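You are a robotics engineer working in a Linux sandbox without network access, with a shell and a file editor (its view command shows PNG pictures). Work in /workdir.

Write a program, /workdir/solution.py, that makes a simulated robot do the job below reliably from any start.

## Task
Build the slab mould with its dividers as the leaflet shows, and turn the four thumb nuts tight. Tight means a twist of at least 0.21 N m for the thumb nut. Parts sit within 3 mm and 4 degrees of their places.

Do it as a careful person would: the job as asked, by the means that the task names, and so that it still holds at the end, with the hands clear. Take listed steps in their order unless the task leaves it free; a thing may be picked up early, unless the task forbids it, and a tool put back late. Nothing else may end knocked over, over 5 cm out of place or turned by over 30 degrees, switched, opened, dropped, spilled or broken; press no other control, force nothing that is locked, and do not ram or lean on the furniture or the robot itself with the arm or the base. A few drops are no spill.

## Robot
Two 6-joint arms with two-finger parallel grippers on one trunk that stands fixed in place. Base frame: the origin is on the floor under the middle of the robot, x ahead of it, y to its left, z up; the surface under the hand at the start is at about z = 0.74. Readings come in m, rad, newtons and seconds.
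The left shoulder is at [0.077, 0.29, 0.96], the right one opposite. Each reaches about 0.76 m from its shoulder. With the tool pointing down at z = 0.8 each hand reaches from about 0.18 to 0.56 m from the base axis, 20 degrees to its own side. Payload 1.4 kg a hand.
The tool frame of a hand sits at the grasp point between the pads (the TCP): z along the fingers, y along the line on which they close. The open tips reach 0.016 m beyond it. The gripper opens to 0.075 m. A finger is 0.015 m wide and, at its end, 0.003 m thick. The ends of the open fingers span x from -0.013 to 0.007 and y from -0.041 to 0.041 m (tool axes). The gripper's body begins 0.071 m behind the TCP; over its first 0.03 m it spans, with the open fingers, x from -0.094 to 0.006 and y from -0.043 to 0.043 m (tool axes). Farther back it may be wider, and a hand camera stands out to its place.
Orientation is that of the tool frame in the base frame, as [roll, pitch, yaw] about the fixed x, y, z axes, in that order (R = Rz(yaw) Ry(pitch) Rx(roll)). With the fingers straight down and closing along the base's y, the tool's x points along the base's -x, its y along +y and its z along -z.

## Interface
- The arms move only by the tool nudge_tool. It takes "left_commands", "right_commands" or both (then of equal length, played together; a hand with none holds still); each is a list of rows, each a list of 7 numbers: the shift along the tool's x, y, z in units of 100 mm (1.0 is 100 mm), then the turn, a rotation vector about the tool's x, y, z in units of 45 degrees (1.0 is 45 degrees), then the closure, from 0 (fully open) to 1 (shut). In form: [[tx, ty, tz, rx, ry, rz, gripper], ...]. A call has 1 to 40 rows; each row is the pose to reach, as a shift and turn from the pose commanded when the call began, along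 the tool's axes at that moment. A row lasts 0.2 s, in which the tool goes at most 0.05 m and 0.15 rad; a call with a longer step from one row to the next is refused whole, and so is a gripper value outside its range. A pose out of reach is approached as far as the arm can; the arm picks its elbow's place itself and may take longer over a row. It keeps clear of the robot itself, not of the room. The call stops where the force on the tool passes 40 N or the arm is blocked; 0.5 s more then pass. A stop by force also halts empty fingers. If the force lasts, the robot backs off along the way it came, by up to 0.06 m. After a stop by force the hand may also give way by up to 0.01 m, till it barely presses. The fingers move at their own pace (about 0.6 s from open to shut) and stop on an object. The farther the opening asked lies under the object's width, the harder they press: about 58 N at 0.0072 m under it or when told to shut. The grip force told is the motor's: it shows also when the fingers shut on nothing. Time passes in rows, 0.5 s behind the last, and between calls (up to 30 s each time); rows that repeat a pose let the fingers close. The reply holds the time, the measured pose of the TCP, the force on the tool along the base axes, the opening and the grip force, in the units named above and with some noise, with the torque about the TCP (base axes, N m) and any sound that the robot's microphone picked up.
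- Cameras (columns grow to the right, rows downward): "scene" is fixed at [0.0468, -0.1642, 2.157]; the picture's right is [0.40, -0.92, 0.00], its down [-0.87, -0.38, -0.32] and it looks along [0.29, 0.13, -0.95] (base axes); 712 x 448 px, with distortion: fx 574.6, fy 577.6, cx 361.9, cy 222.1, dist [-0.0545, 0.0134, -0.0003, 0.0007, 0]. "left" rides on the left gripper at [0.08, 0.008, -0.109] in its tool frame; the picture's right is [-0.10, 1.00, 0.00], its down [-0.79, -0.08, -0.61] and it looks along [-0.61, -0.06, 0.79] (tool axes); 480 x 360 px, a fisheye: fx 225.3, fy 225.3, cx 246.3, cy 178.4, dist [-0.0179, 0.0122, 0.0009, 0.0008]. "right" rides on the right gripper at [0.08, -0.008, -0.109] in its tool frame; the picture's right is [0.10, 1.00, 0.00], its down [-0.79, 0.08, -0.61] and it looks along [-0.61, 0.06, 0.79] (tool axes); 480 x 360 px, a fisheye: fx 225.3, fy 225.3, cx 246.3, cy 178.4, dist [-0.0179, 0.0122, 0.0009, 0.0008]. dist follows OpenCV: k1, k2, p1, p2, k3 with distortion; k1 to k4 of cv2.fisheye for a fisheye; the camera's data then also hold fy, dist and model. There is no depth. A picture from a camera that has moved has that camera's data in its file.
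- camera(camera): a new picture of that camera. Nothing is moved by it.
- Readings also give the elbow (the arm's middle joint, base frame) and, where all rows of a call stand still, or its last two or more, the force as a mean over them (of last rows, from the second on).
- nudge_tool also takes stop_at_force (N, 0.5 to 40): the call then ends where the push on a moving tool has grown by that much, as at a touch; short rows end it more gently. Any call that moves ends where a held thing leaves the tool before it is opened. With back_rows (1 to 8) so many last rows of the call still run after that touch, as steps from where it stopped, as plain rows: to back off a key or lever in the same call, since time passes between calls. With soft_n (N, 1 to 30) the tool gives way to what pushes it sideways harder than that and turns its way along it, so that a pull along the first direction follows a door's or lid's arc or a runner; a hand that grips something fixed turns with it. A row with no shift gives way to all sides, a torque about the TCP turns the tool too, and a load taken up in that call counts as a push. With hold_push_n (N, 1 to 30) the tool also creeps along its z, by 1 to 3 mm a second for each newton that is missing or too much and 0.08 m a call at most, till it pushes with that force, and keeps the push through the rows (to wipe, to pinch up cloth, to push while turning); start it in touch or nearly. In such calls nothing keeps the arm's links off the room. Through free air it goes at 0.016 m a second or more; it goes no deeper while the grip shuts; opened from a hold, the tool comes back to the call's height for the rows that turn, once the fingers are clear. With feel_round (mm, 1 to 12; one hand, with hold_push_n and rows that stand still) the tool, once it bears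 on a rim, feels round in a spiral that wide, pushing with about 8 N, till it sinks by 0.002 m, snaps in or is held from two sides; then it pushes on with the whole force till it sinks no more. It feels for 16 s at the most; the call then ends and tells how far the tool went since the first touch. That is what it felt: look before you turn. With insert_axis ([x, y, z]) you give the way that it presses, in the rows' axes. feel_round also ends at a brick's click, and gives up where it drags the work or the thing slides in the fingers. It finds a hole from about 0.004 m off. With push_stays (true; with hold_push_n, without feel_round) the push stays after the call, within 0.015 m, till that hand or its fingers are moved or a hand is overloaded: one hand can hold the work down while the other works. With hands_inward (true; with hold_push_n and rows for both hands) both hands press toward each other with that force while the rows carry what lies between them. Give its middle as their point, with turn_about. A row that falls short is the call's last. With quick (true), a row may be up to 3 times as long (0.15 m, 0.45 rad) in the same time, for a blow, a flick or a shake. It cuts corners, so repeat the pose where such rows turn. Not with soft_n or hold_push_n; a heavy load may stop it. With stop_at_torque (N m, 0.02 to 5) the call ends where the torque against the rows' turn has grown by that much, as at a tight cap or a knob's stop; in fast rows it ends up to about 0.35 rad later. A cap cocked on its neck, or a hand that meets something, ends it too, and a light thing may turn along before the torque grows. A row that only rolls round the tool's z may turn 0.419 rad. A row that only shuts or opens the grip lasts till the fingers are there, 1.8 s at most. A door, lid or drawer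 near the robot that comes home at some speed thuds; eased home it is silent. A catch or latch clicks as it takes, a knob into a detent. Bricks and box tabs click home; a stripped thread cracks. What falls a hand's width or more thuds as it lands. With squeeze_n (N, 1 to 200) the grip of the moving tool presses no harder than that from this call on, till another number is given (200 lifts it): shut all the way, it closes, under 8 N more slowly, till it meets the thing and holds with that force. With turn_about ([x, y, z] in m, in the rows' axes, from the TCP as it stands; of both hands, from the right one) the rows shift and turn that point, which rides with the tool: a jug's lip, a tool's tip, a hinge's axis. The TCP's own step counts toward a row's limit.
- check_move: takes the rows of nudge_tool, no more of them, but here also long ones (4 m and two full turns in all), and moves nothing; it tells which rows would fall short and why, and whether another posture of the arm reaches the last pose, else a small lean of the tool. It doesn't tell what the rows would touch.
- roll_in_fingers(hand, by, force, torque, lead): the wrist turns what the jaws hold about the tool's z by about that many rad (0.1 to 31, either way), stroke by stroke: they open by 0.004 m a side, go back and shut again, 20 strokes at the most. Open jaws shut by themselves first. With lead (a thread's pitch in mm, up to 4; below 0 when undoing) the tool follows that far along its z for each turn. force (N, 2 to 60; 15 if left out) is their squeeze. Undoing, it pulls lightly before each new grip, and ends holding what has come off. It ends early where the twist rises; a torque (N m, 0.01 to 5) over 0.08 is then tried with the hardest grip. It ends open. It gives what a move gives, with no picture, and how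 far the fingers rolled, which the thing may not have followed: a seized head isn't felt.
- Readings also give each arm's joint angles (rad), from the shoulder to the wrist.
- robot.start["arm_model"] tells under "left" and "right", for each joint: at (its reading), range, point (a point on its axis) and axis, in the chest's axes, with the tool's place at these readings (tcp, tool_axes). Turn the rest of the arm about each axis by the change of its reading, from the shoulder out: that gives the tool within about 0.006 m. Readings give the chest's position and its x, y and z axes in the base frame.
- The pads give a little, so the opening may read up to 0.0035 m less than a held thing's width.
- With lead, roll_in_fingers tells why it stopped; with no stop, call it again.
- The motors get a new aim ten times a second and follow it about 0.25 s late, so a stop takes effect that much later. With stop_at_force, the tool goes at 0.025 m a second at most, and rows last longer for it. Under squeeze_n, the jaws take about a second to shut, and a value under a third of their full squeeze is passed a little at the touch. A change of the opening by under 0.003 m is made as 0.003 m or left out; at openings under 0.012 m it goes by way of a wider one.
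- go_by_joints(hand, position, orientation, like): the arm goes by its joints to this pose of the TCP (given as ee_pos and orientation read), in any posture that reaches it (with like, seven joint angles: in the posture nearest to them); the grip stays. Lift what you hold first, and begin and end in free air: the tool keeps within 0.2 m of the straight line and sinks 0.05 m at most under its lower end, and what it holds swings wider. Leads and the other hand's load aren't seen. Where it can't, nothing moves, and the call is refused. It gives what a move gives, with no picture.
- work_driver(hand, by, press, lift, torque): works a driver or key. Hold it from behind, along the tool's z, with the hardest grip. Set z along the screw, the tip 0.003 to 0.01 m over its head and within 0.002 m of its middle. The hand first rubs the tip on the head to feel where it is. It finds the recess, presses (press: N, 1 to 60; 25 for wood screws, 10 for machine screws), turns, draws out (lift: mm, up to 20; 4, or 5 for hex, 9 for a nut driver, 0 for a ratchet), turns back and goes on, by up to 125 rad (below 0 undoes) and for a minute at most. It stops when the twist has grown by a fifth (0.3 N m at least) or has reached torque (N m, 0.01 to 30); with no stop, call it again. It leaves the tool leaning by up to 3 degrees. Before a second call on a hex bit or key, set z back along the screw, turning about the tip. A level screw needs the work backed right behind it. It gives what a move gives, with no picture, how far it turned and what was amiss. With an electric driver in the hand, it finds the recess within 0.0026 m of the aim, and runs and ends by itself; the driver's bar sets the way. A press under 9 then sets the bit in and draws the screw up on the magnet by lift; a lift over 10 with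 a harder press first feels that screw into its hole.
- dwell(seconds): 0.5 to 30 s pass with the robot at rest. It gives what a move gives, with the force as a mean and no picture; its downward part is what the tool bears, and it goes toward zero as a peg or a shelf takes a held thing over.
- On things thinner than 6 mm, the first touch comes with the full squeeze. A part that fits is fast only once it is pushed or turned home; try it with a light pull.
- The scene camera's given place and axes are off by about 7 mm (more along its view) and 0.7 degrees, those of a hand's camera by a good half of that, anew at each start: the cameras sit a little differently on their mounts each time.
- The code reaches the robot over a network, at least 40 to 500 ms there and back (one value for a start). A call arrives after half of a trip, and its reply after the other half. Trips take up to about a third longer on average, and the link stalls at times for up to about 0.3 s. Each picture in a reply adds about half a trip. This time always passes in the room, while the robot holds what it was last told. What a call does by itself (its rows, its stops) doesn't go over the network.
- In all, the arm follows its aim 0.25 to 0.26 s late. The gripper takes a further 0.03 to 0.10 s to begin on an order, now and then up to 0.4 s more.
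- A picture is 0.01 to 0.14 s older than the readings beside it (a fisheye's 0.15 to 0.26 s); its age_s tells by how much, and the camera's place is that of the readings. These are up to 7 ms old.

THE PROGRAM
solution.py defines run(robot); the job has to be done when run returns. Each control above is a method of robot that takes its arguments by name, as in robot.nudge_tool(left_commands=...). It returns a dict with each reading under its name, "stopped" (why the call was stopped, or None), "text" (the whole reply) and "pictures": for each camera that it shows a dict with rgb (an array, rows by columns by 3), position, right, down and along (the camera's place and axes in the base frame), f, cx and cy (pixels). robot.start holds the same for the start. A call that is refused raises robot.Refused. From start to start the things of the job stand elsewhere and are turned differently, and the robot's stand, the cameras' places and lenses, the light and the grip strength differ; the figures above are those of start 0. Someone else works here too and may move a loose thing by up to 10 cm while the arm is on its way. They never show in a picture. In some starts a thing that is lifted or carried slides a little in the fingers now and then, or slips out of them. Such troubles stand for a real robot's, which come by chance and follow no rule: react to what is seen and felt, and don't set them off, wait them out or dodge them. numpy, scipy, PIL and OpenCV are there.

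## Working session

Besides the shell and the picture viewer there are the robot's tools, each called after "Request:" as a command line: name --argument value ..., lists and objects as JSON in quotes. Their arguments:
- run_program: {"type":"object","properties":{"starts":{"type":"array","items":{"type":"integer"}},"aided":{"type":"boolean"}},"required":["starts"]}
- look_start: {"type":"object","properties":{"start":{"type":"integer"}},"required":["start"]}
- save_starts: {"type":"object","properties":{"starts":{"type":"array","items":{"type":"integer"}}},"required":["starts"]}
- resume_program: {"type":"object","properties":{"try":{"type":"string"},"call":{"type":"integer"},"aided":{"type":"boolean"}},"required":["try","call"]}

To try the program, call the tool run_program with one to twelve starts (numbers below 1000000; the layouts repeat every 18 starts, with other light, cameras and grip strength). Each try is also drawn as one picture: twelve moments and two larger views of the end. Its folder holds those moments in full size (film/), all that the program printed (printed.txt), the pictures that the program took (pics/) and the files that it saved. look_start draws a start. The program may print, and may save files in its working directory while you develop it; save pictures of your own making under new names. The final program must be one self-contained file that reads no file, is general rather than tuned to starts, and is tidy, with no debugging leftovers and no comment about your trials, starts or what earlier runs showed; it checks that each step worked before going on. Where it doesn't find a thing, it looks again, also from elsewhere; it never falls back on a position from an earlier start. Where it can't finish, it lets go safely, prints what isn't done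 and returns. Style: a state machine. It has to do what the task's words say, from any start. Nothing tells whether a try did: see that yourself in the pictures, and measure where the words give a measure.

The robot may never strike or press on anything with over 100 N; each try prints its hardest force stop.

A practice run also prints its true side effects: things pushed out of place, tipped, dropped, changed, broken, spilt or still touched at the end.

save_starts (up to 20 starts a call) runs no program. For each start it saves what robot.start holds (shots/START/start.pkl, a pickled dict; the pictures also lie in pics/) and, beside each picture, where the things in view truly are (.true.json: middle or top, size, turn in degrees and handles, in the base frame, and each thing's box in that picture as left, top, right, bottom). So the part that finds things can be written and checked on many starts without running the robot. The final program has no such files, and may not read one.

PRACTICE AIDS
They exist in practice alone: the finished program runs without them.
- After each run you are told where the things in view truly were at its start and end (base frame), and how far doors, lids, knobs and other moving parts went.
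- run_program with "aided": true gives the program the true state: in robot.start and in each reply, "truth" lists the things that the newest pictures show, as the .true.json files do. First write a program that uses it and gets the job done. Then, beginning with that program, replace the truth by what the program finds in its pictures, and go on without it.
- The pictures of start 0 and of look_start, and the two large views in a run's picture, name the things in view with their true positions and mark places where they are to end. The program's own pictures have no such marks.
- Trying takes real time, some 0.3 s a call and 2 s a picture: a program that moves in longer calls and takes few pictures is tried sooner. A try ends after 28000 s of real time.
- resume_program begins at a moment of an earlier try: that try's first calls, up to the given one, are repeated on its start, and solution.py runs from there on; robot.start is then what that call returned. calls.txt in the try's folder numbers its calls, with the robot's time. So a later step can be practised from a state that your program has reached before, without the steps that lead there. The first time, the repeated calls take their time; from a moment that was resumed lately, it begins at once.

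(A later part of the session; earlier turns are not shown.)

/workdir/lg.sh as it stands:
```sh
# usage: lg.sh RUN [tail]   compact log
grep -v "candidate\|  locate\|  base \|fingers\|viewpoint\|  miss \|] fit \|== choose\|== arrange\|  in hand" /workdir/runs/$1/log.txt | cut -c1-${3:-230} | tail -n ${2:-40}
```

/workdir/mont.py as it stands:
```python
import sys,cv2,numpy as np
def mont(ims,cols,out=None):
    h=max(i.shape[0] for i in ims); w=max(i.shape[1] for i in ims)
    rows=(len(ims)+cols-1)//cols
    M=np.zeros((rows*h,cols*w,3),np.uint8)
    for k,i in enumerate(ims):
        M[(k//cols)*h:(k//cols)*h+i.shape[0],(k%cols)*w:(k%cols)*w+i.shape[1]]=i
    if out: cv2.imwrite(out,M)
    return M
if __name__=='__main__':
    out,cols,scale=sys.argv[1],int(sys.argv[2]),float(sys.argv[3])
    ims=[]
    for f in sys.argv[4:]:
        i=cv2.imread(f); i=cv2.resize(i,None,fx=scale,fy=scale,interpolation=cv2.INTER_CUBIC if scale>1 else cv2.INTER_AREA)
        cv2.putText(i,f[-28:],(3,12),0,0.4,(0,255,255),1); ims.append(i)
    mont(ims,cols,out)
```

```bash
cd /workdir; bash lg.sh 014_start0 400 170 | grep -v "stroke\|tighten" | head -150
```

```text
[0] == survey t 0.0
[13] goal base [ 0.458 -0.006] 90 [ 0.413 -0.006] 90
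[13] == pick t 14.8
[13] grasp thumb nut [ 0.318 -0.142] right cost 0.3 along 0 tilt 5 lean 0 to [ 0.344 -0.182  0.74 ] False
[19] gripped [26.6]
[20] == put_down t 40.4
[23] nudge_tool t: 44.9 | left_ee_pos: [0.3208, 0.3285, 0.9913] | left_orientation: [3.138, 0.001, -3.136] | left_wrist_force: [0.5, 0.4, -0.1] | left_ft_torque: [0.01, 0
[27] goal base [ 0.457 -0.005] 90 [ 0.413 -0.006] 90
[38] gripped [5.4, 5.4]
[39] dragged [array([-13.6,   2.7,  -2.8]), array([-12.2,  -0.3,  -1.4])] [[3.9, 2.4, 4.7], [3.7, -1.3, 2.5]]
[40] dragged [array([-13. ,   3.7,  -2.7]), array([-12.1,  -1.1,  -0.2])] [[4.8, -0.6, 3.8], [0.7, -1.8, 2.4]]
[45] == pick t 72.0
[45] grasp end wall [0.523 0.192] left cost 1.6 along -18 tilt 30 lean 0 to [ 0.415 -0.116  0.754] True
[51] gripped [22.7]
[52] == fit t 83.1
[65] entered -0.3 [-1.8 -1.  -0.3 -0.1  0.1 -0.3] [-1.9  1.  -0. ] [-0.3, 1.3, -1.2]
[69] lowered 2.8 [ 0.2 -0.4  1.3  0.  -0.   0.1] [-2.2  0.4 -1.7] [-0.1, -0.9, 5.0]
[72] == check t 113.0
[74] checked end wall True [-0.3 -1.2  1.9 -0.3 -0.  -0. ]
[74] == pick t 113.0
[74] grasp end wall [0.572 0.296] left cost 0.7 along -9 tilt 15 lean 0 to [0.533 0.215 0.74 ] False
[81] gripped [22.7]
[82] == put_down t 126.8
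[89] == pick t 137.0
[89] grasp end wall [0.533 0.214] left cost 1.4 along -15 tilt 5 lean 0 to [0.414 0.104 0.754] True
[97] gripped [22.7]
[98] == fit t 153.3
[109] entered 1.2 [ 0.6  0.9  1.2  0.2  0.1 -0.2] [-3.3  0.1 -0.8] [0.9, 0.0, -1.1]
[113] lowered 3.1 [ 0.7  0.5  1.6  0.2 -0.1  0.1] [-1.7  0.1 -4.1] [4.7, -2.1, 6.7]
[116] == check t 181.3
[118] checked end wall True [-0.4  0.9  2.4  0.1 -0.1 -0.1]
[118] == pick t 181.3
[118] grasp side wall [ 0.434 -0.304] right cost 0.3 along -1 tilt 10 lean 0 to [ 0.34  -0.006  0.754] True
[125] gripped [7.2]
[126] == fit t 193.6
[139] entered 1.6 [-0.8 -0.4  1.6 -0.4  0.3 -0.4] [ 0.5 -0.2 -0.7] [0.6, 0.7, -0.5]
[143] lowered 3.3 [-0.3 -0.3  1.8 -0.2  0.1 -0. ] [-0.5 -1.2 -2.7] [0.7, -0.3, 5.9]
[146] == check t 228.5
[148] checked side wall True [ 0.  -0.1  1.4  0.2 -0.2  0. ]
[148] == pick t 228.5
[148] grasp side wall [ 0.476 -0.288] right cost 1.0 along -11 tilt 25 lean 0 to [ 0.489 -0.006  0.754] True
[155] gripped [7.2]
[156] == fit t 243.5
[169] entered -1.6 [-2.2 -0.9 -1.6 -0.3  0.7 -0.1] [-0.4  0.8  0.1] [1.1, 0.4, -0.7]
[173] lowered 3.7 [ 0.5  0.3  2.2 -0.1 -0.2 -0.1] [ 0.2 -1.9 -3.3] [1.1, 1.4, 2.9]
[176] == check t 277.2
[178] checked side wall True [0.  0.4 1.7 0.  0.  0. ]
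[178] == pick t 277.2
[178] grasp long divider [ 0.519 -0.273] right cost 0.3 along -1 tilt 10 lean 0 to [ 0.391 -0.006  0.754] True
[185] gripped [3.2]
[186] == fit t 291.8
[199] entered -0.3 [-2.2 -0.6 -0.3 -0.3  0.8 -0.4] [ 0.   0.6 -0.2] [-0.6, -0.7, -0.4]
[203] lowered 3.3 [ 0.  -0.2  1.8 -0.1  0.2 -0.2] [ 0.1 -1.6 -2.6] [-0.5, -0.8, 2.4]
[206] == check t 323.5
[208] checked long divider True [-0.8 -0.1  2.6  0.2 -0.   0. ]
[208] == pick t 323.5
[208] grasp long divider [ 0.561 -0.256] right cost 0.6 along 1 tilt 5 lean 0 to [ 0.439 -0.006  0.754] True
[216] gripped [3.2]
[217] == fit t 337.2
[228] entered 2.4 [-1.6 -0.3  2.4 -0.2  0.7  0.5] [ 1.3 -1.1 -2.4] [-0.8, -0.2, -0.4]
[232] lowered 4.1 [-0.4 -0.   2.6  0.   0.1  0.4] [-0.4 -2.1 -3. ] [-0.2, 0.7, 0.4]
[235] == check t 361.0
[237] checked long divider True [0.9 0.  2.7 0.2 0.1 0.3]
[237] == pick t 361.0
[237] grasp short divider [0.34  0.174] left cost 0.3 along 1 tilt 10 lean 0 to [0.414 0.054 0.754] True
[243] gripped [3.2]
[244] == fit t 372.9
[257] entered 2.5 [-1.1 -0.8  2.5 -0.2  0.6  0.5] [-3.   0.4 -1.7] [-0.3, 0.1, 0.2]
[261] lowered 3.0 [-0.6  0.3  1.5 -0.1  0.2  0.4] [-2.8  1.1 -3.7] [0.7, 0.6, 5.6]
[264] == check t 405.3
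[266] checked short divider True [-0.6  1.5  2.5  0.1  0.  -0.6]
[266] == pick t 405.3
[266] grasp short divider [0.345 0.214] left cost 0.3 along 1 tilt 10 lean 0 to [0.414 0.014 0.754] True
[272] gripped [3.2]
[273] == fit t 416.1
[285] entered 1.6 [-1.4 -0.   1.6 -0.6  1.   0.3] [-3.   0.4 -1.6] [-0.7, 0.3, -0.6]
[289] lowered 3.1 [-1.1  0.1  1.6 -0.2  0.3  0.6] [-3.1  0.5 -3.7] [-0.3, -0.8, 2.6]
[292] == check t 442.7
[294] checked short divider True [-0.2  1.3  2.2 -0.2  0.1  0.2]
[294] == pick t 442.7
[294] grasp short divider [0.35  0.253] left cost 0.4 along 7 tilt 15 lean 0 to [ 0.415 -0.026  0.754] True
[302] gripped [3.2]
[303] == fit t 455.9
[315] entered 1.2 [-0.3 -0.1  1.2 -0.1 -0.1  0.3] [-3.9  0.7 -0.9] [0.5, 0.3, -0.3]
[319] lowered 2.3 [-0.  -0.3  0.8 -0.1  0.1  0.4] [-2.5  0.4 -2.3] [-1.2, 0.6, 3.7]
[322] == check t 483.2
[324] checked short divider True [0.1 1.3 2.  0.1 0.1 0.4]
[324] == pick t 483.2
[324] grasp short divider [0.355 0.293] left cost 0.7 along 8 tilt 20 lean 0 to [ 0.415 -0.066  0.754] True
[330] gripped [3.2]
[331] == fit t 495.4
[343] entered 1.1 [-1.4 -0.8  1.1 -0.2  0.5  0.4] [-3.3 -0.  -1.8] [-1.0, 0.8, 0.1]
[347] lowered 3.1 [-0.7 -0.2  1.6  0.2  0.2  0.5] [-3.1  1.3 -3.9] [0.7, 0.2, 4.5]
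[350] == check t 521.9
[352] checked short divider True [-0.5  0.9  2.2 -0.4  0.1  0.3]
[352] == fetch t 521.9
[362] == find t 544.2
[365] == pick t 546.6
[365] grasp clamp bar [ 0.559 -0.012] right cost 1.6 along -25 tilt 30 lean 0 to [ 0.341 -0.006  0.799] True
[373] gripped [16.9]
[374] == fit t 559.3
[386] entered 2.0 [ 0.8 -0.1  2.   0.2 -0.1  0.1] [ 1.2  0.9 -0.8] [-0.7, -0.3, 0.4]
[390] lowered 3.5 [-0.3  0.1  2.   0.  -0.2  0.2] [ 0.8 -1.2 -3.8] [-1.0, -1.2, 8.9]
[393] == check t 584.7
[395] checked clamp bar True [ 0.9  0.6  2.1 -0.2  0.   0.3]
[395] == fetch t 584.7
[405] == find t 605.2
[408] == find t 611.4
[411] == pick t 621.7
[411] grasp clamp bar [ 0.593 -0.   ] right cost 2.7 along -15 tilt 45 lean 0 to [ 0.489 -0.006  0.799] True
[419] gripped [16.9]
[420] == fit t 638.2
[432] entered 3.0 [ 0.  -0.3  3.   0.  -0.2 -0. ] [ 1.2  0.2 -2.8] [1.3, 0.8, 0.7]
[436] lowered 4.7 [-0.7  0.4  3.2  0.2 -0.1 -0. ] [ 1.1 -1.  -5. ] [-0.1, 0.7, 3.0]
[439] == check t 662.7
[441] checked clamp bar True [-1.3  1.   1.9  0.4  0.1  0. ]
[441] == pick t 662.7
[441] grasp thumb nut [ 0.346 -0.182] right cost 0.2 along 0 tilt 10 lean 0 to [ 0.341 -0.118  0.813] True
[447] gripped [25.9]
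[448] == fit t 676.7
[456] entered 2.1 [0.1 0.2 2.1 0.  0.  0.1] [ 1.1 -0.2 -0.5] [-0.1, -0.5, 0.1]
[460] == check t 692.4
[462] checked thumb nut True [-0.  -0.3  5.6  0.   0.  -0. ]
[462] == screw t 692.4
[507] nudge_tool t: 805.9 | left_ee_pos: [0.4496, 0.1106, 0.9064] | left_orientation: [-2.543, 0.19, -2.759] | left_wrist_force: [0.9, -0.4, 0.6] | left_ft_torque: [0.03,
[546] == pick t 857.3
[546] grasp thumb nut [ 0.279 -0.028] left cost 0.2 along 0 tilt 5 lean 0 to [0.341 0.106 0.813] True
[554] gripped [26.3]
[555] == fit t 873.7
[563] entered -0.8 [ 1.8  0.2 -0.8 -0.2 -0.6 -0.1] [ 0.9 -1.7  0.2] [-0.2, 0.0, 1.1]
[567] == check t 890.2
[569] checked thumb nut True [ 0.3  0.3  5.2 -0.1  0.1 -0. ]
[569] == screw t 890.2
[613] nudge_tool t: 1000.5 | left_ee_pos: [0.3405, 0.1072, 0.8292] | left_orientation: [-3.135, 0.038, -1.82] | left_wrist_force: [1.2, 0.2, 2.3] | left_ft_torque: [-0.01
[638] == pick t 1033.1
[638] grasp thumb nut [ 0.247 -0.138] right cost 0.4 along 0 tilt 10 lean 0 to [ 0.49  -0.119  0.813] True
[645] gripped [26.3]
[646] == fit t 1045.4
[654] entered 3.4 [ 0.5 -0.6  3.4 -0.1  0.4 -0.2] [-0.3  1.  -2.1] [0.0, 0.7, -0.4]
[658] == check t 1060.4
[660] checked thumb nut True [-0.1 -0.3  5.9  0.1 -0.1 -0. ]
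[660] == screw t 1060.4
[705] nudge_tool t: 1172.1 | left_ee_pos: [0.3433, 0.106, 0.8607] | left_orientation: [3.107, 0.007, 2.775] | left_wrist_force: [-0.9, 0.1, -0.2] | left_ft_torque: [0.03,
[742] nudge_tool t: 1222.6 | left_ee_pos: [0.3437, 0.1057, 0.8607] | left_orientation: [3.107, 0.007, 2.775] | left_wrist_force: [-0.4, 1.6, 0.0] | left_ft_torque: [0.01,
[762] == pick t 1249.0
[762] grasp thumb nut [ 0.302 -0.236] left cost 1.4 along -2 tilt 35 lean 0 to [0.489 0.106 0.813] True
[769] gripped [26.6]
[770] == fit t 1261.9
[777] entered -0.5 [ 0.8 -1.1 -0.5 -0.2 -0.4 -0.1] [ 0.7 -2.6  1.1] [-0.2, 1.1, 0.6]
[781] == check t 1277.2
```

View /workdir/runs/014_start0/film.png

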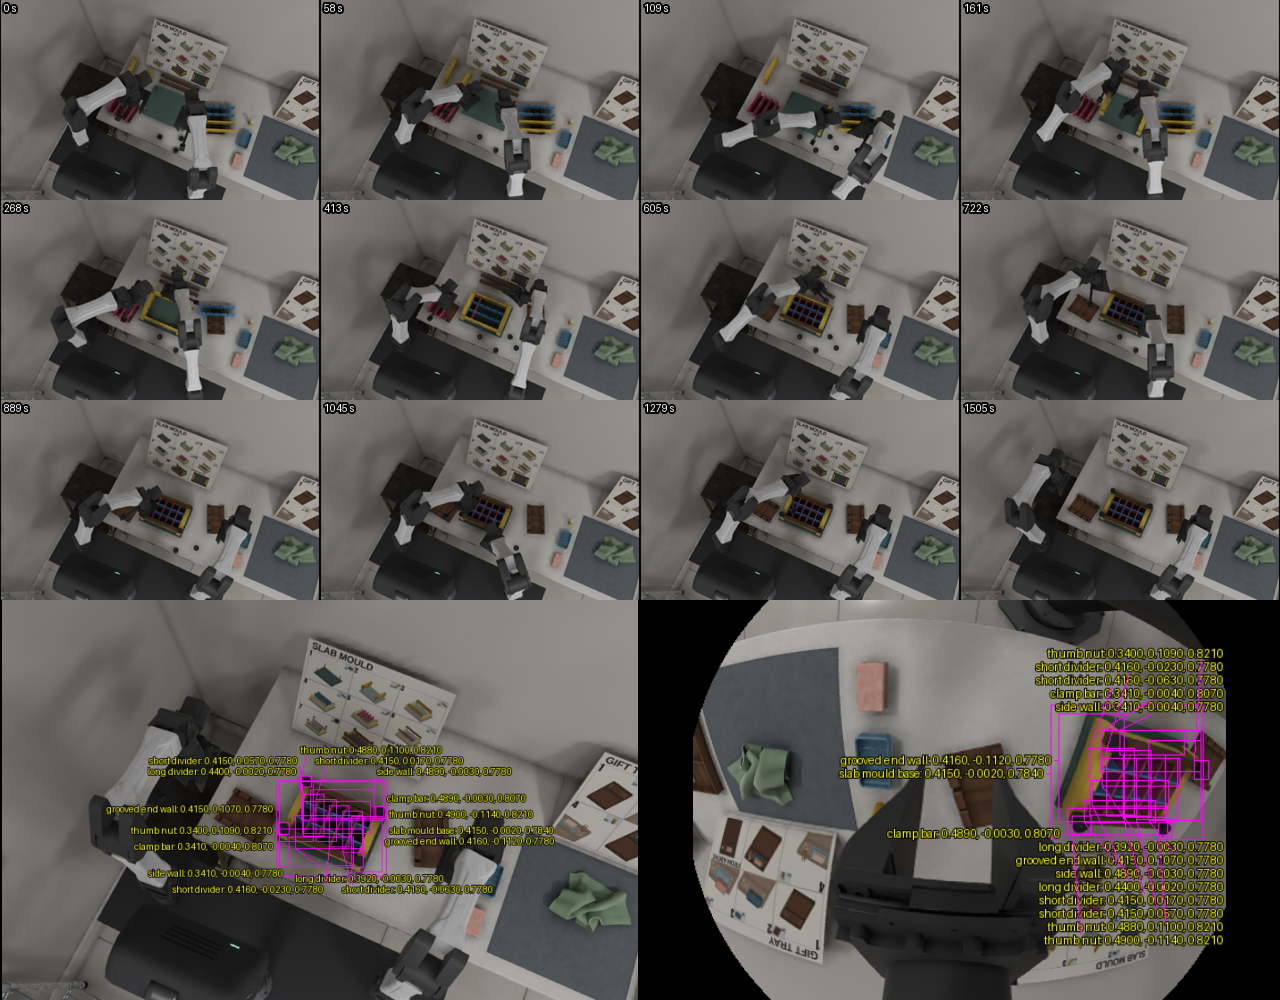

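```bash
cd /workdir && wc -l src/*.py dev.py && cat src/a_geo.py src/b_shapes.py
```

```text
  106 src/a_geo.py
  138 src/b_shapes.py
  338 src/c_vision.py
   89 src/d_kin.py
  287 src/e_arm.py
  178 src/f_find.py
  274 src/g_plan.py
  247 src/h_hand.py
  132 src/i_job.py
   83 dev.py
 1872 total
import collections
import contextlib
import functools
import itertools

import cv2
import numpy as np
from scipy.spatial.transform import Rotation

MM = 1e-3
DEG = np.pi / 180
TABLE = 0.74
X, Y, Z = np.eye(3)
DOWN = np.diag([-1.0, 1, -1, 1])


class Trouble(Exception):
    """A step has not worked."""


# ---------------------------------------------------------------- rigid motions (single or stacked)

def norm(v):
    return np.linalg.norm(v, axis=-1)


def unit(v):
    v = np.asarray(v, float)
    return v / np.maximum(norm(v)[..., None], 1e-12)


def ramp(value, low, high):
    return np.clip((value - low) / (high - low), 0, 1)


def wrap(angle, period=2 * np.pi):
    return (angle + period / 2) % period - period / 2


def grid(*axes):
    """Every combination of the values, as one flat array for each axis."""
    return [values.ravel() for values in np.meshgrid(*axes, indexing="ij")]


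def frame(shift=(0, 0, 0), turn=(0, 0, 0)):
    shift, turn = np.broadcast_arrays(np.asarray(shift, float), np.asarray(turn, float))
    T = np.zeros(shift.shape[:-1] + (4, 4))
    T[..., :3, :3] = Rotation.from_rotvec(turn.reshape(-1, 3).copy()).as_matrix().reshape(turn.shape + (3,))
    T[..., :3, 3], T[..., 3, 3] = shift, 1
    return T


def spin(axis, angle):
    return frame(turn=np.multiply.outer(angle, axis))


def slide(axis, distance):
    return frame(np.multiply.outer(distance, axis))


def planar(x, y, z, yaw):
    return frame(np.stack(np.broadcast_arrays(x, y, z), -1), np.multiply.outer(yaw, Z))


def inv(T):
    out = T.copy()
    out[..., :3, :3] = np.swapaxes(T[..., :3, :3], -1, -2)
    out[..., :3, 3] = -np.einsum("...ji,...j->...i", T[..., :3, :3], T[..., :3, 3])
    return out


def apply(T, points):
    points = np.asarray(points, float)
    if points.ndim == 1:
        return T[..., :3, :3] @ points + T[..., :3, 3]
    return points @ np.swapaxes(T[..., :3, :3], -1, -2) + T[..., None, :3, 3]


def twist(T):
    turn = Rotation.from_matrix(T[..., :3, :3].reshape(-1, 3, 3)).as_rotvec()
    return np.concatenate([T[..., :3, 3], turn.reshape(T.shape[:-2] + (3,))], -1)


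def untwist(v):
    return frame(v[..., :3], v[..., 3:])


def between(A, B, share):
    return A @ untwist(np.multiply.outer(share, twist(inv(A) @ B)))


def raised(T, height):
    return slide(Z, height) @ T


def yaw_of(T):
    return np.arctan2(T[..., 1, 0], T[..., 0, 0])


def tilt_of(T):
    return np.arccos(np.clip(T[..., 2, 2], -1, 1))


def sigma(shift, turn):
    """Six standard deviations from mm and degrees."""
    return np.concatenate([np.broadcast_to(shift, 3) * MM, np.broadcast_to(turn, 3) * DEG])
# ---------------------------------------------------------------- the kit (drawn in mm)

PLATE, HEIGHT, STUD_TOP, BAR_HEIGHT, NUT_HEIGHT = 14, 45, 89, 12, 16
THREAD_START, NUT_SEAT = 79, 73
STUDS = [(x, y) for x in (-112, 112) for y in (-74, 74)]
CHAMFER = 2


def circle(radius, x=0.0, y=0.0, n=20):
    return [(x + radius * np.cos(a), y + radius * np.sin(a)) for a in np.arange(n) * 2 * np.pi / n]


class Shape:
    """Points along a thing's edges with the normals of the faces that meet there, and boxes that fill it."""

    def __init__(self, name, colour="", boxes=()):
        self.name, self.colour = name, colour
        self.points, self.tangent, self.face_a, self.face_b = (np.zeros((0, 3)) for _ in range(4))
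        self.boxes = np.zeros((0, 2, 3))
        for box in boxes:
            self.box(*box)

    def edge(self, p, q, a, b, step=3.0):
        p, q = np.array(p, float), np.array(q, float)
        n = max(1, int(norm(q - p) / step + 0.13))
        self.points = np.vstack([self.points, (p + np.outer((np.arange(n) + 0.5) / n, q - p)) * MM])
        self.tangent = np.vstack([self.tangent, np.tile(unit(q - p), (n, 1))])
        self.face_a = np.vstack([self.face_a, np.tile(unit(a), (n, 1))])
        self.face_b = np.vstack([self.face_b, np.tile(unit(b), (n, 1))])

    def prism(self, outline, u, v, w, low, high, rims=True, uprights=True):
        """The outline runs anticlockwise in the axes u, v; it is drawn out along w."""
        corners = [a * u + b * v for a, b in outline]
        sides = list(zip(corners, corners[1:] + corners[:1]))
        out = [unit(((q - p) @ v) * u - ((q - p) @ u) * v) for p, q in sides]
        for i, (p, q) in enumerate(sides):
            if rims:
                self.edge(p + low * w, q + low * w, out[i], -w)
                self.edge(p + high * w, q + high * w, out[i], w)
            if uprights and out[i - 1] @ (q - p) < 0:
                self.edge(p + low * w, p + high * w, out[i - 1], out[i])

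    def hole(self, x, y, top):
        ring = [np.array([a, b, top - 1.7]) for a, b in circle(3.3, x, y, 12)]
        for p, q in zip(ring, ring[1:] + ring[:1]):
            self.edge(p, q, Z + 0.45 * unit(np.cross(Z, q - p)), Z - 0.45 * unit(np.cross(Z, q - p)))

    def box(self, x0, x1, y0, y1, z0, z1):
        self.boxes = np.vstack([self.boxes, [np.sort([[x0, y0, z0], [x1, y1, z1]], axis=0) * MM]])
        self.low, self.high = self.boxes[:, 0].min(0), self.boxes[:, 1].max(0)

    def block(self, x, y, z0, z1):
        self.prism([(-x, -y), (x, -y), (x, y), (-x, y)], X, Y, Z, z0, z1)
        self.box(-x, x, -y, y, z0, z1)
        return self

    def filling(self, step):
        """Points that fill the box round the thing."""
        return np.stack(grid(*(np.linspace(a, b, int((b - a) / step) + 2) for a, b in zip(self.low, self.high))), 1)


def make_base():
    shape = Shape("base", "green").block(131, 95, 2, PLATE)
    for x, y in STUDS:
        shape.box(x - 3, x + 3, y - 3, y + 3, PLATE, STUD_TOP)
    return shape


def make_end_wall():
    half, face, back = 88, 11.5, 6.7
    shape = Shape("end wall", "yellow", [(-half, half, -face, back, 0, HEIGHT)])
    grooves = ((74, 4.3), (24, 2.3), (-24, 2.3), (-74, 4.3))
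    for c in (0, CHAMFER):
        outline = [(-half, -face), (half, -face), (half, face)]
        for x, w in grooves:
            outline += [(x + w + c, face), (x + w + c, back), (x - w - c, back), (x - w - c, face)]
        shape.prism(outline + [(-half, face)], X, Y, Z, CHAMFER - c, HEIGHT - CHAMFER + c, rims=c > 0, uprights=c == 0)
    cuts = [half] + [x + s * w for x, w in grooves for s in (1, -1)] + [-half]
    for a, b in zip(cuts[::2], cuts[1::2]):
        shape.box(a, b, back, face, 0, HEIGHT)
    for x in (-74, 74):
        shape.hole(x, -2.5, HEIGHT)
    return shape


def make_divider(name, colour, half, slots, slots_up):
    def level(z):
        return z if slots_up else HEIGHT - z

    shape = Shape(name, colour, [(-half, half, -2, 2, level(0), level(22))])
    cuts = [half] + [x + s * 2.3 for x in slots for s in (1, -1)] + [-half]
    for a, b in zip(cuts[::2], cuts[1::2]):
        shape.box(a, b, -2, 2, level(22), level(HEIGHT))
    outline = [(-half, 0), (half, 0), (half, HEIGHT)]
    for a, b in zip(cuts[1:-1:2], cuts[2::2]):
        outline += [(a + CHAMFER, HEIGHT), (a, HEIGHT - CHAMFER), (a, 22), (b, 22), (b, HEIGHT - CHAMFER), (b - CHAMFER, HEIGHT)]
    outline = [(x, level(z)) for x, z in outline + [(-half, HEIGHT)]]
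    shape.prism(outline if slots_up else outline[::-1], X, Z, Y, -2, 2)
    return shape


def make_bar():
    shape = Shape("clamp bar", "brown").block(124, 9, 0, BAR_HEIGHT)
    for x in (-112, 112):
        shape.hole(x, 0, BAR_HEIGHT)
    return shape


def make_nut():
    shape = Shape("thumb nut", "black", [(-a, a, -b, b, 0, NUT_HEIGHT) for a, b in ((12.5, 5), (5, 12.5), (9.5, 9.5))])
    shape.prism(circle(14.2, n=28), X, Y, Z, 6, NUT_HEIGHT)
    return shape


def make_rack(x, y):
    shape = Shape("rack", "brown", [(-x, x, -y, y, 0, 6), (-x, 16 - x, -y, y, 6, 18), (x - 16, x, -y, y, 6, 18)])
    outline = [(-x, 0), (x, 0), (x, 18), (x - 16, 18), (x - 16, 6), (16 - x, 6), (16 - x, 18), (-x, 18)]
    shape.prism(outline, X, Z, Y, -y, y)
    return shape


BASE, END_WALL, BAR, NUT = make_base(), make_end_wall(), make_bar(), make_nut()
SIDE_WALL = Shape("side wall", "yellow").block(102.5, 4, 0, HEIGHT)
LONG_DIVIDER = make_divider("long divider", "blue", 102.5, (60, 20, -20, -60), True)
SHORT_DIVIDER = make_divider("short divider", "pink", 69.5, (24, -24), False)
STUD = Shape("stud", boxes=[(-3, 3, -3, 3, PLATE, STUD_TOP)])
LONG_RACK, SHORT_RACK = make_rack(48, 83.5), make_rack(56, 76)
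RACK_LOADS = {LONG_RACK: [(SIDE_WALL, -67.5), (SIDE_WALL, -22.5), (LONG_DIVIDER, 22.5), (LONG_DIVIDER, 67.5)],
              SHORT_RACK: [(SHORT_DIVIDER, y) for y in (-60, -20, 20, 60)]}

# The places of the parts on the base, in the leaflet's order.
SEATS = {shape: [planar(x * MM, y * MM, z * MM, yaw * DEG) for x, y, z, yaw in seats] for shape, seats in (
    (END_WALL, [(109.5, 0, PLATE, 90), (-109.5, 0, PLATE, -90)]),
    (SIDE_WALL, [(0, y, PLATE, 0) for y in (74, -74)]),
    (LONG_DIVIDER, [(0, y, PLATE, 0) for y in (24, -24)]),
    (SHORT_DIVIDER, [(x, 0, PLATE, 90) for x in (60, 20, -20, -60)]),
    (BAR, [(0, y, PLATE + HEIGHT, 0) for y in (74, -74)]),
    (NUT, [(x, y, NUT_SEAT, 0) for x, y in STUDS]))}
```

```bash
cd /workdir && cat src/c_vision.py
```

```text
# ---------------------------------------------------------------- pictures

LENS_CIRCLE = 246


class Picture:
    """One picture: its lens, its white-balanced pixels and how much each pixel looks like each part."""

    def __init__(self, data, white=None):
        self.f = np.array([data["f"], data["fy"]])
        self.centre = np.array([data["cx"], data["cy"]])
        self.dist = np.array(data["dist"], float)
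        self.fisheye = data["model"] == "fisheye"
        axes = np.stack([data["right"], data["down"], data["along"]], 1)
        self.given = frame(data["position"], Rotation.from_matrix(axes).as_rotvec())
        rgb = data["rgb"].astype(np.float32) + 1
        self.size = np.array(rgb.shape[1::-1])
        self.white = self.find_white(rgb, white)
        self.rgb = cv2.GaussianBlur(rgb, (0, 0), 0.5) / self.white
        self.maps = {}

    @staticmethod
    def find_white(rgb, known):
        pixels = cv2.GaussianBlur(rgb, (0, 0), 1.5)[::3, ::3].reshape(-1, 3)
        level = pixels.mean(1)
        cast = np.log(pixels / (1 if known is None else known))
        grey = (np.abs(cast - cast[:, 1:2]).max(1) < (0.45 if known is None else 0.12)) & (level > 15)
        grey &= level >= np.percentile(level[grey], 70 if known is None else 85)
        white = np.median(pixels[grey], 0)
        return white if known is None else (known * white.mean() / known.mean()).astype(np.float32)

    def looks(self, colour):
        """For each pixel, from 0 to 1, whether it has this colour."""
        if not self.maps:
            r, g, b = cv2.split(cv2.GaussianBlur(self.rgb, (0, 0), 0.7))
            total = r + g + b + 0.02
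            red, warm, level = (r - g) / total, (r + g - 2 * b) / total, total / 3
            self.maps = {
                "green": ramp(-red, 0.025, 0.055) * ramp(warm - 1.1 * red, -0.08, -0.02),
                "yellow": ramp(warm, 0.16, 0.34) * ramp(0.27 * warm - red, 0.0, 0.04),
                "blue": ramp(-warm, 0.12, 0.26) * ramp(1.4 * red - warm, -0.02, 0.05),
                "pink": ramp(red, 0.09, 0.2) * ramp(red - 1.1 * warm, -0.02, 0.06),
                "brown": (ramp(red, 0.035, 0.075) * ramp(warm - red, 0.0, 0.06) * ramp(red - 0.2 * warm, 0.0, 0.03)
                          * ramp(-level, -0.7, -0.55)),
                "any": ramp(np.hypot(1.6 * red, 0.6 * warm), 0.06, 0.11) * ramp(level, 0.1, 0.2),
                "black": ramp(-level, -0.55, -0.38) * ramp(-np.hypot(1.6 * red, 0.6 * warm), -0.15, -0.08)}
        return self.maps[colour]

    def project(self, points):
        x, y, z = np.moveaxis(points, -1, 0)
        k = self.dist
        if self.fisheye:
            r = np.maximum(np.hypot(x, y), 1e-12)
            angle = np.arctan2(r, z)
            t = np.minimum(angle, 1.5) ** 2
            scale = angle * (1 + t * (k[0] + t * (k[1] + t * (k[2] + t * k[3])))) / r
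            flat = np.stack([x * scale, y * scale], -1)
        else:
            x, y = x / np.maximum(z, 1e-3), y / np.maximum(z, 1e-3)
            t = x * x + y * y
            scale = 1 + t * (k[0] + t * (k[1] + t * k[4]))
            flat = np.stack([x * scale + 2 * k[2] * x * y + k[3] * (t + 2 * x * x),
                             y * scale + 2 * k[3] * x * y + k[2] * (t + 2 * y * y)], -1)
        return flat * self.f + self.centre

    def rays(self, pixels):
        pixels = np.asarray(pixels, float)
        flat = (pixels - self.centre) / self.f
        for _ in range(6):
            if self.fisheye:
                angle = np.maximum(norm(flat), 1e-9)[..., None]
                ray = np.concatenate([flat * np.sin(angle) / angle, np.cos(angle)], -1)
            else:
                ray = unit(np.concatenate([flat, np.ones_like(flat[..., :1])], -1))
            flat = flat + (pixels - self.project(ray)) / self.f
        return ray

    def inside(self, pixels, border=3):
        ok = np.all((pixels > border) & (pixels < self.size - 1 - border), -1)
        return ok & (norm(pixels - self.centre) < LENS_CIRCLE - border) if self.fisheye else ok


def sample(image, pixels):
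    pixels = np.asarray(pixels, np.float32)
    if pixels.ndim == 2:
        return sample(image, pixels[:, None])[:, 0]
    if not len(pixels):
        return np.zeros(pixels.shape[:2] + image.shape[2:], image.dtype)
    return cv2.remap(image, pixels[..., 0], pixels[..., 1], cv2.INTER_LINEAR, borderMode=cv2.BORDER_REPLICATE)


# ---------------------------------------------------------------- fitting models to pictures

class Node:
    """A frame in a tree of frames, with a shape if it can be seen."""

    def __init__(self, T, parent=None, shape=None):
        self.T, self.parent, self.shape = T, parent, shape

    def world(self):
        return self.T if self.parent is None else self.parent.world() @ self.T

    def chain(self):
        return [self] + (self.parent.chain() if self.parent else [])

    def attach(self, parent):
        T = self.world()
        self.parent, self.T = parent, T if parent is None else inv(parent.world()) @ T

    def sensitivity(self):
        return np.eye(6)

    def correct(self, change, fitted=None):
        self.T = self.T @ untwist(change) if fitted is None else fitted


class View:
    """A picture, the frame of its camera and the pixels that the robot hides."""

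    def __init__(self, picture, camera, pieces=()):
        self.picture, self.camera = picture, camera
        hidden = np.zeros(picture.rgb.shape[:2], np.uint8)
        for piece in pieces:
            points = apply(inv(camera.world()), piece)
            points = points[points[:, 2] > 0.005]
            if len(points) > 2:
                cv2.fillConvexPoly(hidden, cv2.convexHull(picture.project(points).clip(-2e3, 2e3).astype(np.int32)), 1)
        self.hidden = cv2.dilate(hidden, np.ones((7, 7), np.uint8))

    def pixels(self, points):
        return self.picture.project(apply(inv(self.camera.world()), points))

    def clear(self, pixels, border=3):
        return self.picture.inside(pixels, border) & (sample(self.hidden, pixels) == 0)


def first_hit(eye, points, bodies):
    """Along the lines from the eye to the points: the share of the way at which a body is met, and which."""
    share, which = np.full(len(points), np.inf), np.full(len(points), -1)
    rays = points - eye
    along = unit(rays)
    for i, body in enumerate(bodies):
        T, boxes, low, high = body.world(), body.shape.boxes, body.shape.low, body.shape.high
        to_middle = apply(T, (low + high) / 2) - eye
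        near = np.flatnonzero(to_middle @ to_middle - (along @ to_middle) ** 2 < norm(high - low) ** 2 / 4)
        local = rays[near] @ T[:3, :3]
        slope = (1 / np.where(np.abs(local) < 1e-9, 1e-9, local))[:, None]
        rel = boxes - apply(inv(T), eye)
        a, b = rel[:, 0] * slope, rel[:, 1] * slope
        enter, leave = np.minimum(a, b).max(-1), np.maximum(a, b).min(-1)
        enter = np.where((enter < leave) & (enter > 0), enter, np.inf).min(1)
        closer = enter < share[near]
        share[near[closer]], which[near[closer]] = enter[closer], i
    return share, which


def visible_edges(view, body, bodies, creases=True):
    """The body's edge points in sight: place in the body, pixel, outward normal, and whether its colour ends there."""
    shape = body.shape
    camera = view.camera.world()
    T = inv(camera) @ body.world()
    points = apply(T, shape.points)
    sight = unit(points)
    normal_a, normal_b = shape.face_a @ T[:3, :3].T, shape.face_b @ T[:3, :3].T
    a, b = -np.sum(normal_a * sight, 1), -np.sum(normal_b * sight, 1)
    outline = (a > 0) != (b > 0)
    crease = (a > 0.1) & (b > 0.1) & (np.sum(normal_a * normal_b, 1) < 0.8) & creases
    pixels = view.picture.project(points)
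    keep = np.flatnonzero((outline | crease) & (points[:, 2] > 0.01) & view.clear(pixels))
    points, pixels, outline, sight = points[keep], pixels[keep], outline[keep], sight[keep]
    tangent = shape.tangent[keep] @ T[:3, :3].T
    side = unit(np.cross(tangent, sight))
    side *= np.sign(np.sum(side * (normal_a + normal_b)[keep], 1))[:, None]
    run = view.picture.project(points + tangent * MM) - pixels
    normal = unit(run[:, ::-1] * [1, -1])
    normal *= np.sign(np.sum(normal * (view.picture.project(points + side * MM) - pixels), 1))[:, None]
    distance = norm(points)
    step = side * (2 * distance / view.picture.f[0])[:, None]
    share, which = first_hit(camera[:3, 3], apply(camera, np.vstack([points, points + step])), bodies)
    n = len(points)
    slack = np.where(outline, 1.0, 1.5) * 2 * MM / distance
    seen = (share[:n] > 1 - slack) & (norm(run) > 0.12) & ~(outline & (share[n:] < 1 - 2 * slack))
    colours = np.array([other.shape.colour for other in bodies] + [""])
    border = outline & (colours[which[n:]] != shape.colour)
    seen &= border | creases
    return shape.points[keep][seen], pixels[seen], normal[seen], border[seen]


def find_edges(view, colour, pixels, normal, border, reach):
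    """How far along each normal the picture shows the edge, in pixels, and how clearly (0 to 1)."""
    step = 0.5 if reach <= 6 else 1.0
    pad = int(3 / step)
    offsets = np.arange(-int(reach / step) - pad, int(reach / step) + pad + 1) * step
    line = pixels[:, None] + offsets[:, None] * normal[:, None]
    across = normal[:, None, ::-1] * [1.2, -1.2]
    rgb = sum(sample(view.picture.rgb, line + k * across) for k in (-1, 0, 1)) / 3
    match = sum(sample(view.picture.looks(colour), line + k * across) for k in (-1, 0, 1)) / 3
    clear = view.clear(line, 1)

    def at(values, shift):
        k = pad + int(round(shift / step))
        return values[:, k:k + len(offsets) - 2 * pad]

    slope = norm(at(rgb, 1) - at(rgb, -1))
    contrast = slope / (norm(at(rgb, 0)) + 0.25)
    inner, outer = np.max([at(match, k) for k in (-3, -2, -1)], 0), np.min([at(match, k) for k in (1, 2, 3)], 0)
    gate = np.where(border[:, None], inner * (1 - 0.9 * outer), inner * at(match, 2))
    peak = np.zeros_like(slope, bool)
    peak[:, 1:-1] = (slope[:, 1:-1] >= slope[:, :-2]) & (slope[:, 1:-1] > slope[:, 2:])
    quality = peak * gate * ramp(contrast, 0.035, 0.12) * at(clear, -2) * at(clear, 2)
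    offsets = offsets[pad:-pad]
    best = np.argmax(quality * (0.25 + np.minimum(contrast, 0.5)) * np.exp(-(offsets / reach) ** 2), 1)
    rows, k = np.arange(len(best)), np.clip(best, 1, len(offsets) - 2)
    left, mid, right = slope[rows, k - 1], slope[rows, k], slope[rows, k + 1]
    fine = np.clip(0.5 * (right - left) / np.maximum(2 * mid - left - right, 1e-6), -0.5, 0.5)
    return offsets[k] + fine * step, quality[rows, best] * np.where(border, 1.0, 0.5)


class Marks:
    """Where one picture shows the edges of one body."""

    def __init__(self, view, body, bodies, reach):
        self.view, self.body = view, body
        self.points, pixels, self.normal, self.border = visible_edges(view, body, bodies, creases=reach <= 4)
        offset, self.quality = find_edges(view, body.shape.colour, pixels, self.normal, self.border, reach)
        self.target = pixels + offset[:, None] * self.normal

    def errors(self):
        return np.sum((self.target - self.view.pixels(apply(self.body.world(), self.points))) * self.normal, 1)

    def agree(self):
        return (self.quality > np.where(self.border, 0.3, 0.15)) & (np.abs(self.errors()) < 1.0)


class Fit:
    """Moves the free frames until the edges of the watched bodies lie on the edges in the pictures."""

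    def __init__(self, pairs, bodies, free, covariance, reaches=(12, 8, 5, 3, 2.5), guess=None):
        self.free, self.before = free, [node.T for node in free]
        self.prior = np.linalg.inv(covariance)
        for node, T in (guess or {}).items():
            node.T = T
        for reach in reaches:
            self.marks = [Marks(view, body, bodies, reach) for view, body in pairs]
            for scale in (reach / 2, reach / 4, reach / 6):
                self.solve(max(scale, 0.5))
        self.after = [node.T for node in free]
        self.expected, self.found, self.details = ({body: 0 for _, body in pairs} for _ in range(3))
        for marks in self.marks:
            agree = marks.agree()
            self.expected[marks.body] += int(marks.border.sum())
            self.found[marks.body] += int(np.sum(agree & marks.border))
            self.details[marks.body] += int(agree.sum())
        self.change = self.moves()
        self.surprise = np.sqrt(self.change @ self.prior @ self.change)
        for node, T in zip(free, self.before):
            node.T = T

    def moves(self):
        return twist(inv(np.array(self.before)) @ np.array([node.T for node in self.free])).ravel()

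    def solve(self, scale):
        H, g = self.prior.copy(), -self.prior @ self.moves()
        for marks in self.marks:
            seer, seen = marks.view.camera.chain(), marks.body.chain()
            signs = [(node in seen) - (node in seer) for node in self.free]
            if not len(marks.points) or not any(signs):
                continue
            world = apply(marks.body.world(), marks.points)
            pixels = marks.view.pixels(world + np.vstack([np.zeros(3), np.eye(3) * 1e-5])[:, None])
            error = np.sum((marks.target - pixels[0]) * marks.normal, 1)
            gradient = np.sum((pixels[1:] - pixels[0]) * marks.normal, -1).T / 1e-5
            J, columns = [], []
            for i in np.flatnonzero(signs):
                T = self.free[i].world()
                local = signs[i] * gradient @ T[:3, :3]
                J += [local, np.cross(apply(inv(T), world), local)]
                columns += range(6 * i, 6 * i + 6)
            J = np.hstack(J)
            weighted = J * (marks.quality / (1 + (error / scale) ** 2) ** 2 / max(scale, 1.0) ** 2)[:, None]
            H[np.ix_(columns, columns)] += weighted.T @ J
            g[columns] += weighted.T @ error
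        self.covariance = np.linalg.inv(H)
        for node, change in zip(self.free, (self.covariance @ g).reshape(-1, 6)):
            node.T = node.T @ untwist(change)

    def support(self, *bodies):
        """The share of the outline in sight that the pictures confirm."""
        return sum(self.found.get(b, 0) for b in bodies) / max(sum(self.expected.get(b, 0) for b in bodies), 12)


class Belief:
    """One Kalman filter over the errors of all frames and of the arms' calibrations."""

    def __init__(self):
        self.covariance, self.rows = np.zeros((0, 0)), {}

    def loosen(self, node, noise, keep=1.0):
        """Adds doubt about a frame; with keep at 0 all that was known of it is forgotten."""
        if node not in self.rows:
            self.rows[node] = slice(len(self.covariance), len(self.covariance) + len(noise))
            self.covariance = np.pad(self.covariance, (0, len(noise)))
        rows = self.rows[node]
        self.covariance[:, rows] *= keep
        self.covariance.T[:, rows] *= keep
        self.covariance[rows, rows] += np.diag(noise ** 2)

    def selector(self, nodes):
        A = np.zeros((6 * len(nodes), len(self.covariance)))
        for i, node in enumerate(nodes):
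            A[6 * i:6 * i + 6, self.rows[node]] = node.sensitivity()
        return A

    def pin(self, node):
        """A new frame that stays where this one is now, and shares its errors."""
        chain, steps = node.chain(), untwist(np.eye(6) * 1e-6)
        offsets = [inv(link.world()) @ node.world() for link in chain]
        A = np.hstack([twist(inv(T) @ steps @ T).T / 1e-6 for T in offsets]) @ self.selector(chain)
        A = np.vstack([np.eye(len(self.covariance)), A])
        pinned = Node(node.world())
        self.rows[pinned] = slice(len(A) - 6, len(A))
        self.covariance = A @ self.covariance @ A.T
        self.loosen(pinned, sigma(0.1, 0.02))
        return pinned

    def fit(self, pairs, bodies, **options):
        chains = [node for view, body in pairs for node in view.camera.chain() + body.chain()]
        free = [node for node in self.rows if node in chains]
        A = self.selector(free)
        return Fit(pairs, bodies, free, A @ self.covariance @ A.T, **options)

    def absorb(self, fit):
        gain = self.covariance @ self.selector(fit.free).T @ fit.prior
        change, fitted = gain @ fit.change, dict(zip(fit.free, fit.after))
        self.covariance -= gain @ (np.linalg.inv(fit.prior) - fit.covariance) @ gain.T
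        self.covariance = (self.covariance + self.covariance.T) / 2
        for node, rows in self.rows.items():
            node.correct(change[rows], fitted.get(node))
```

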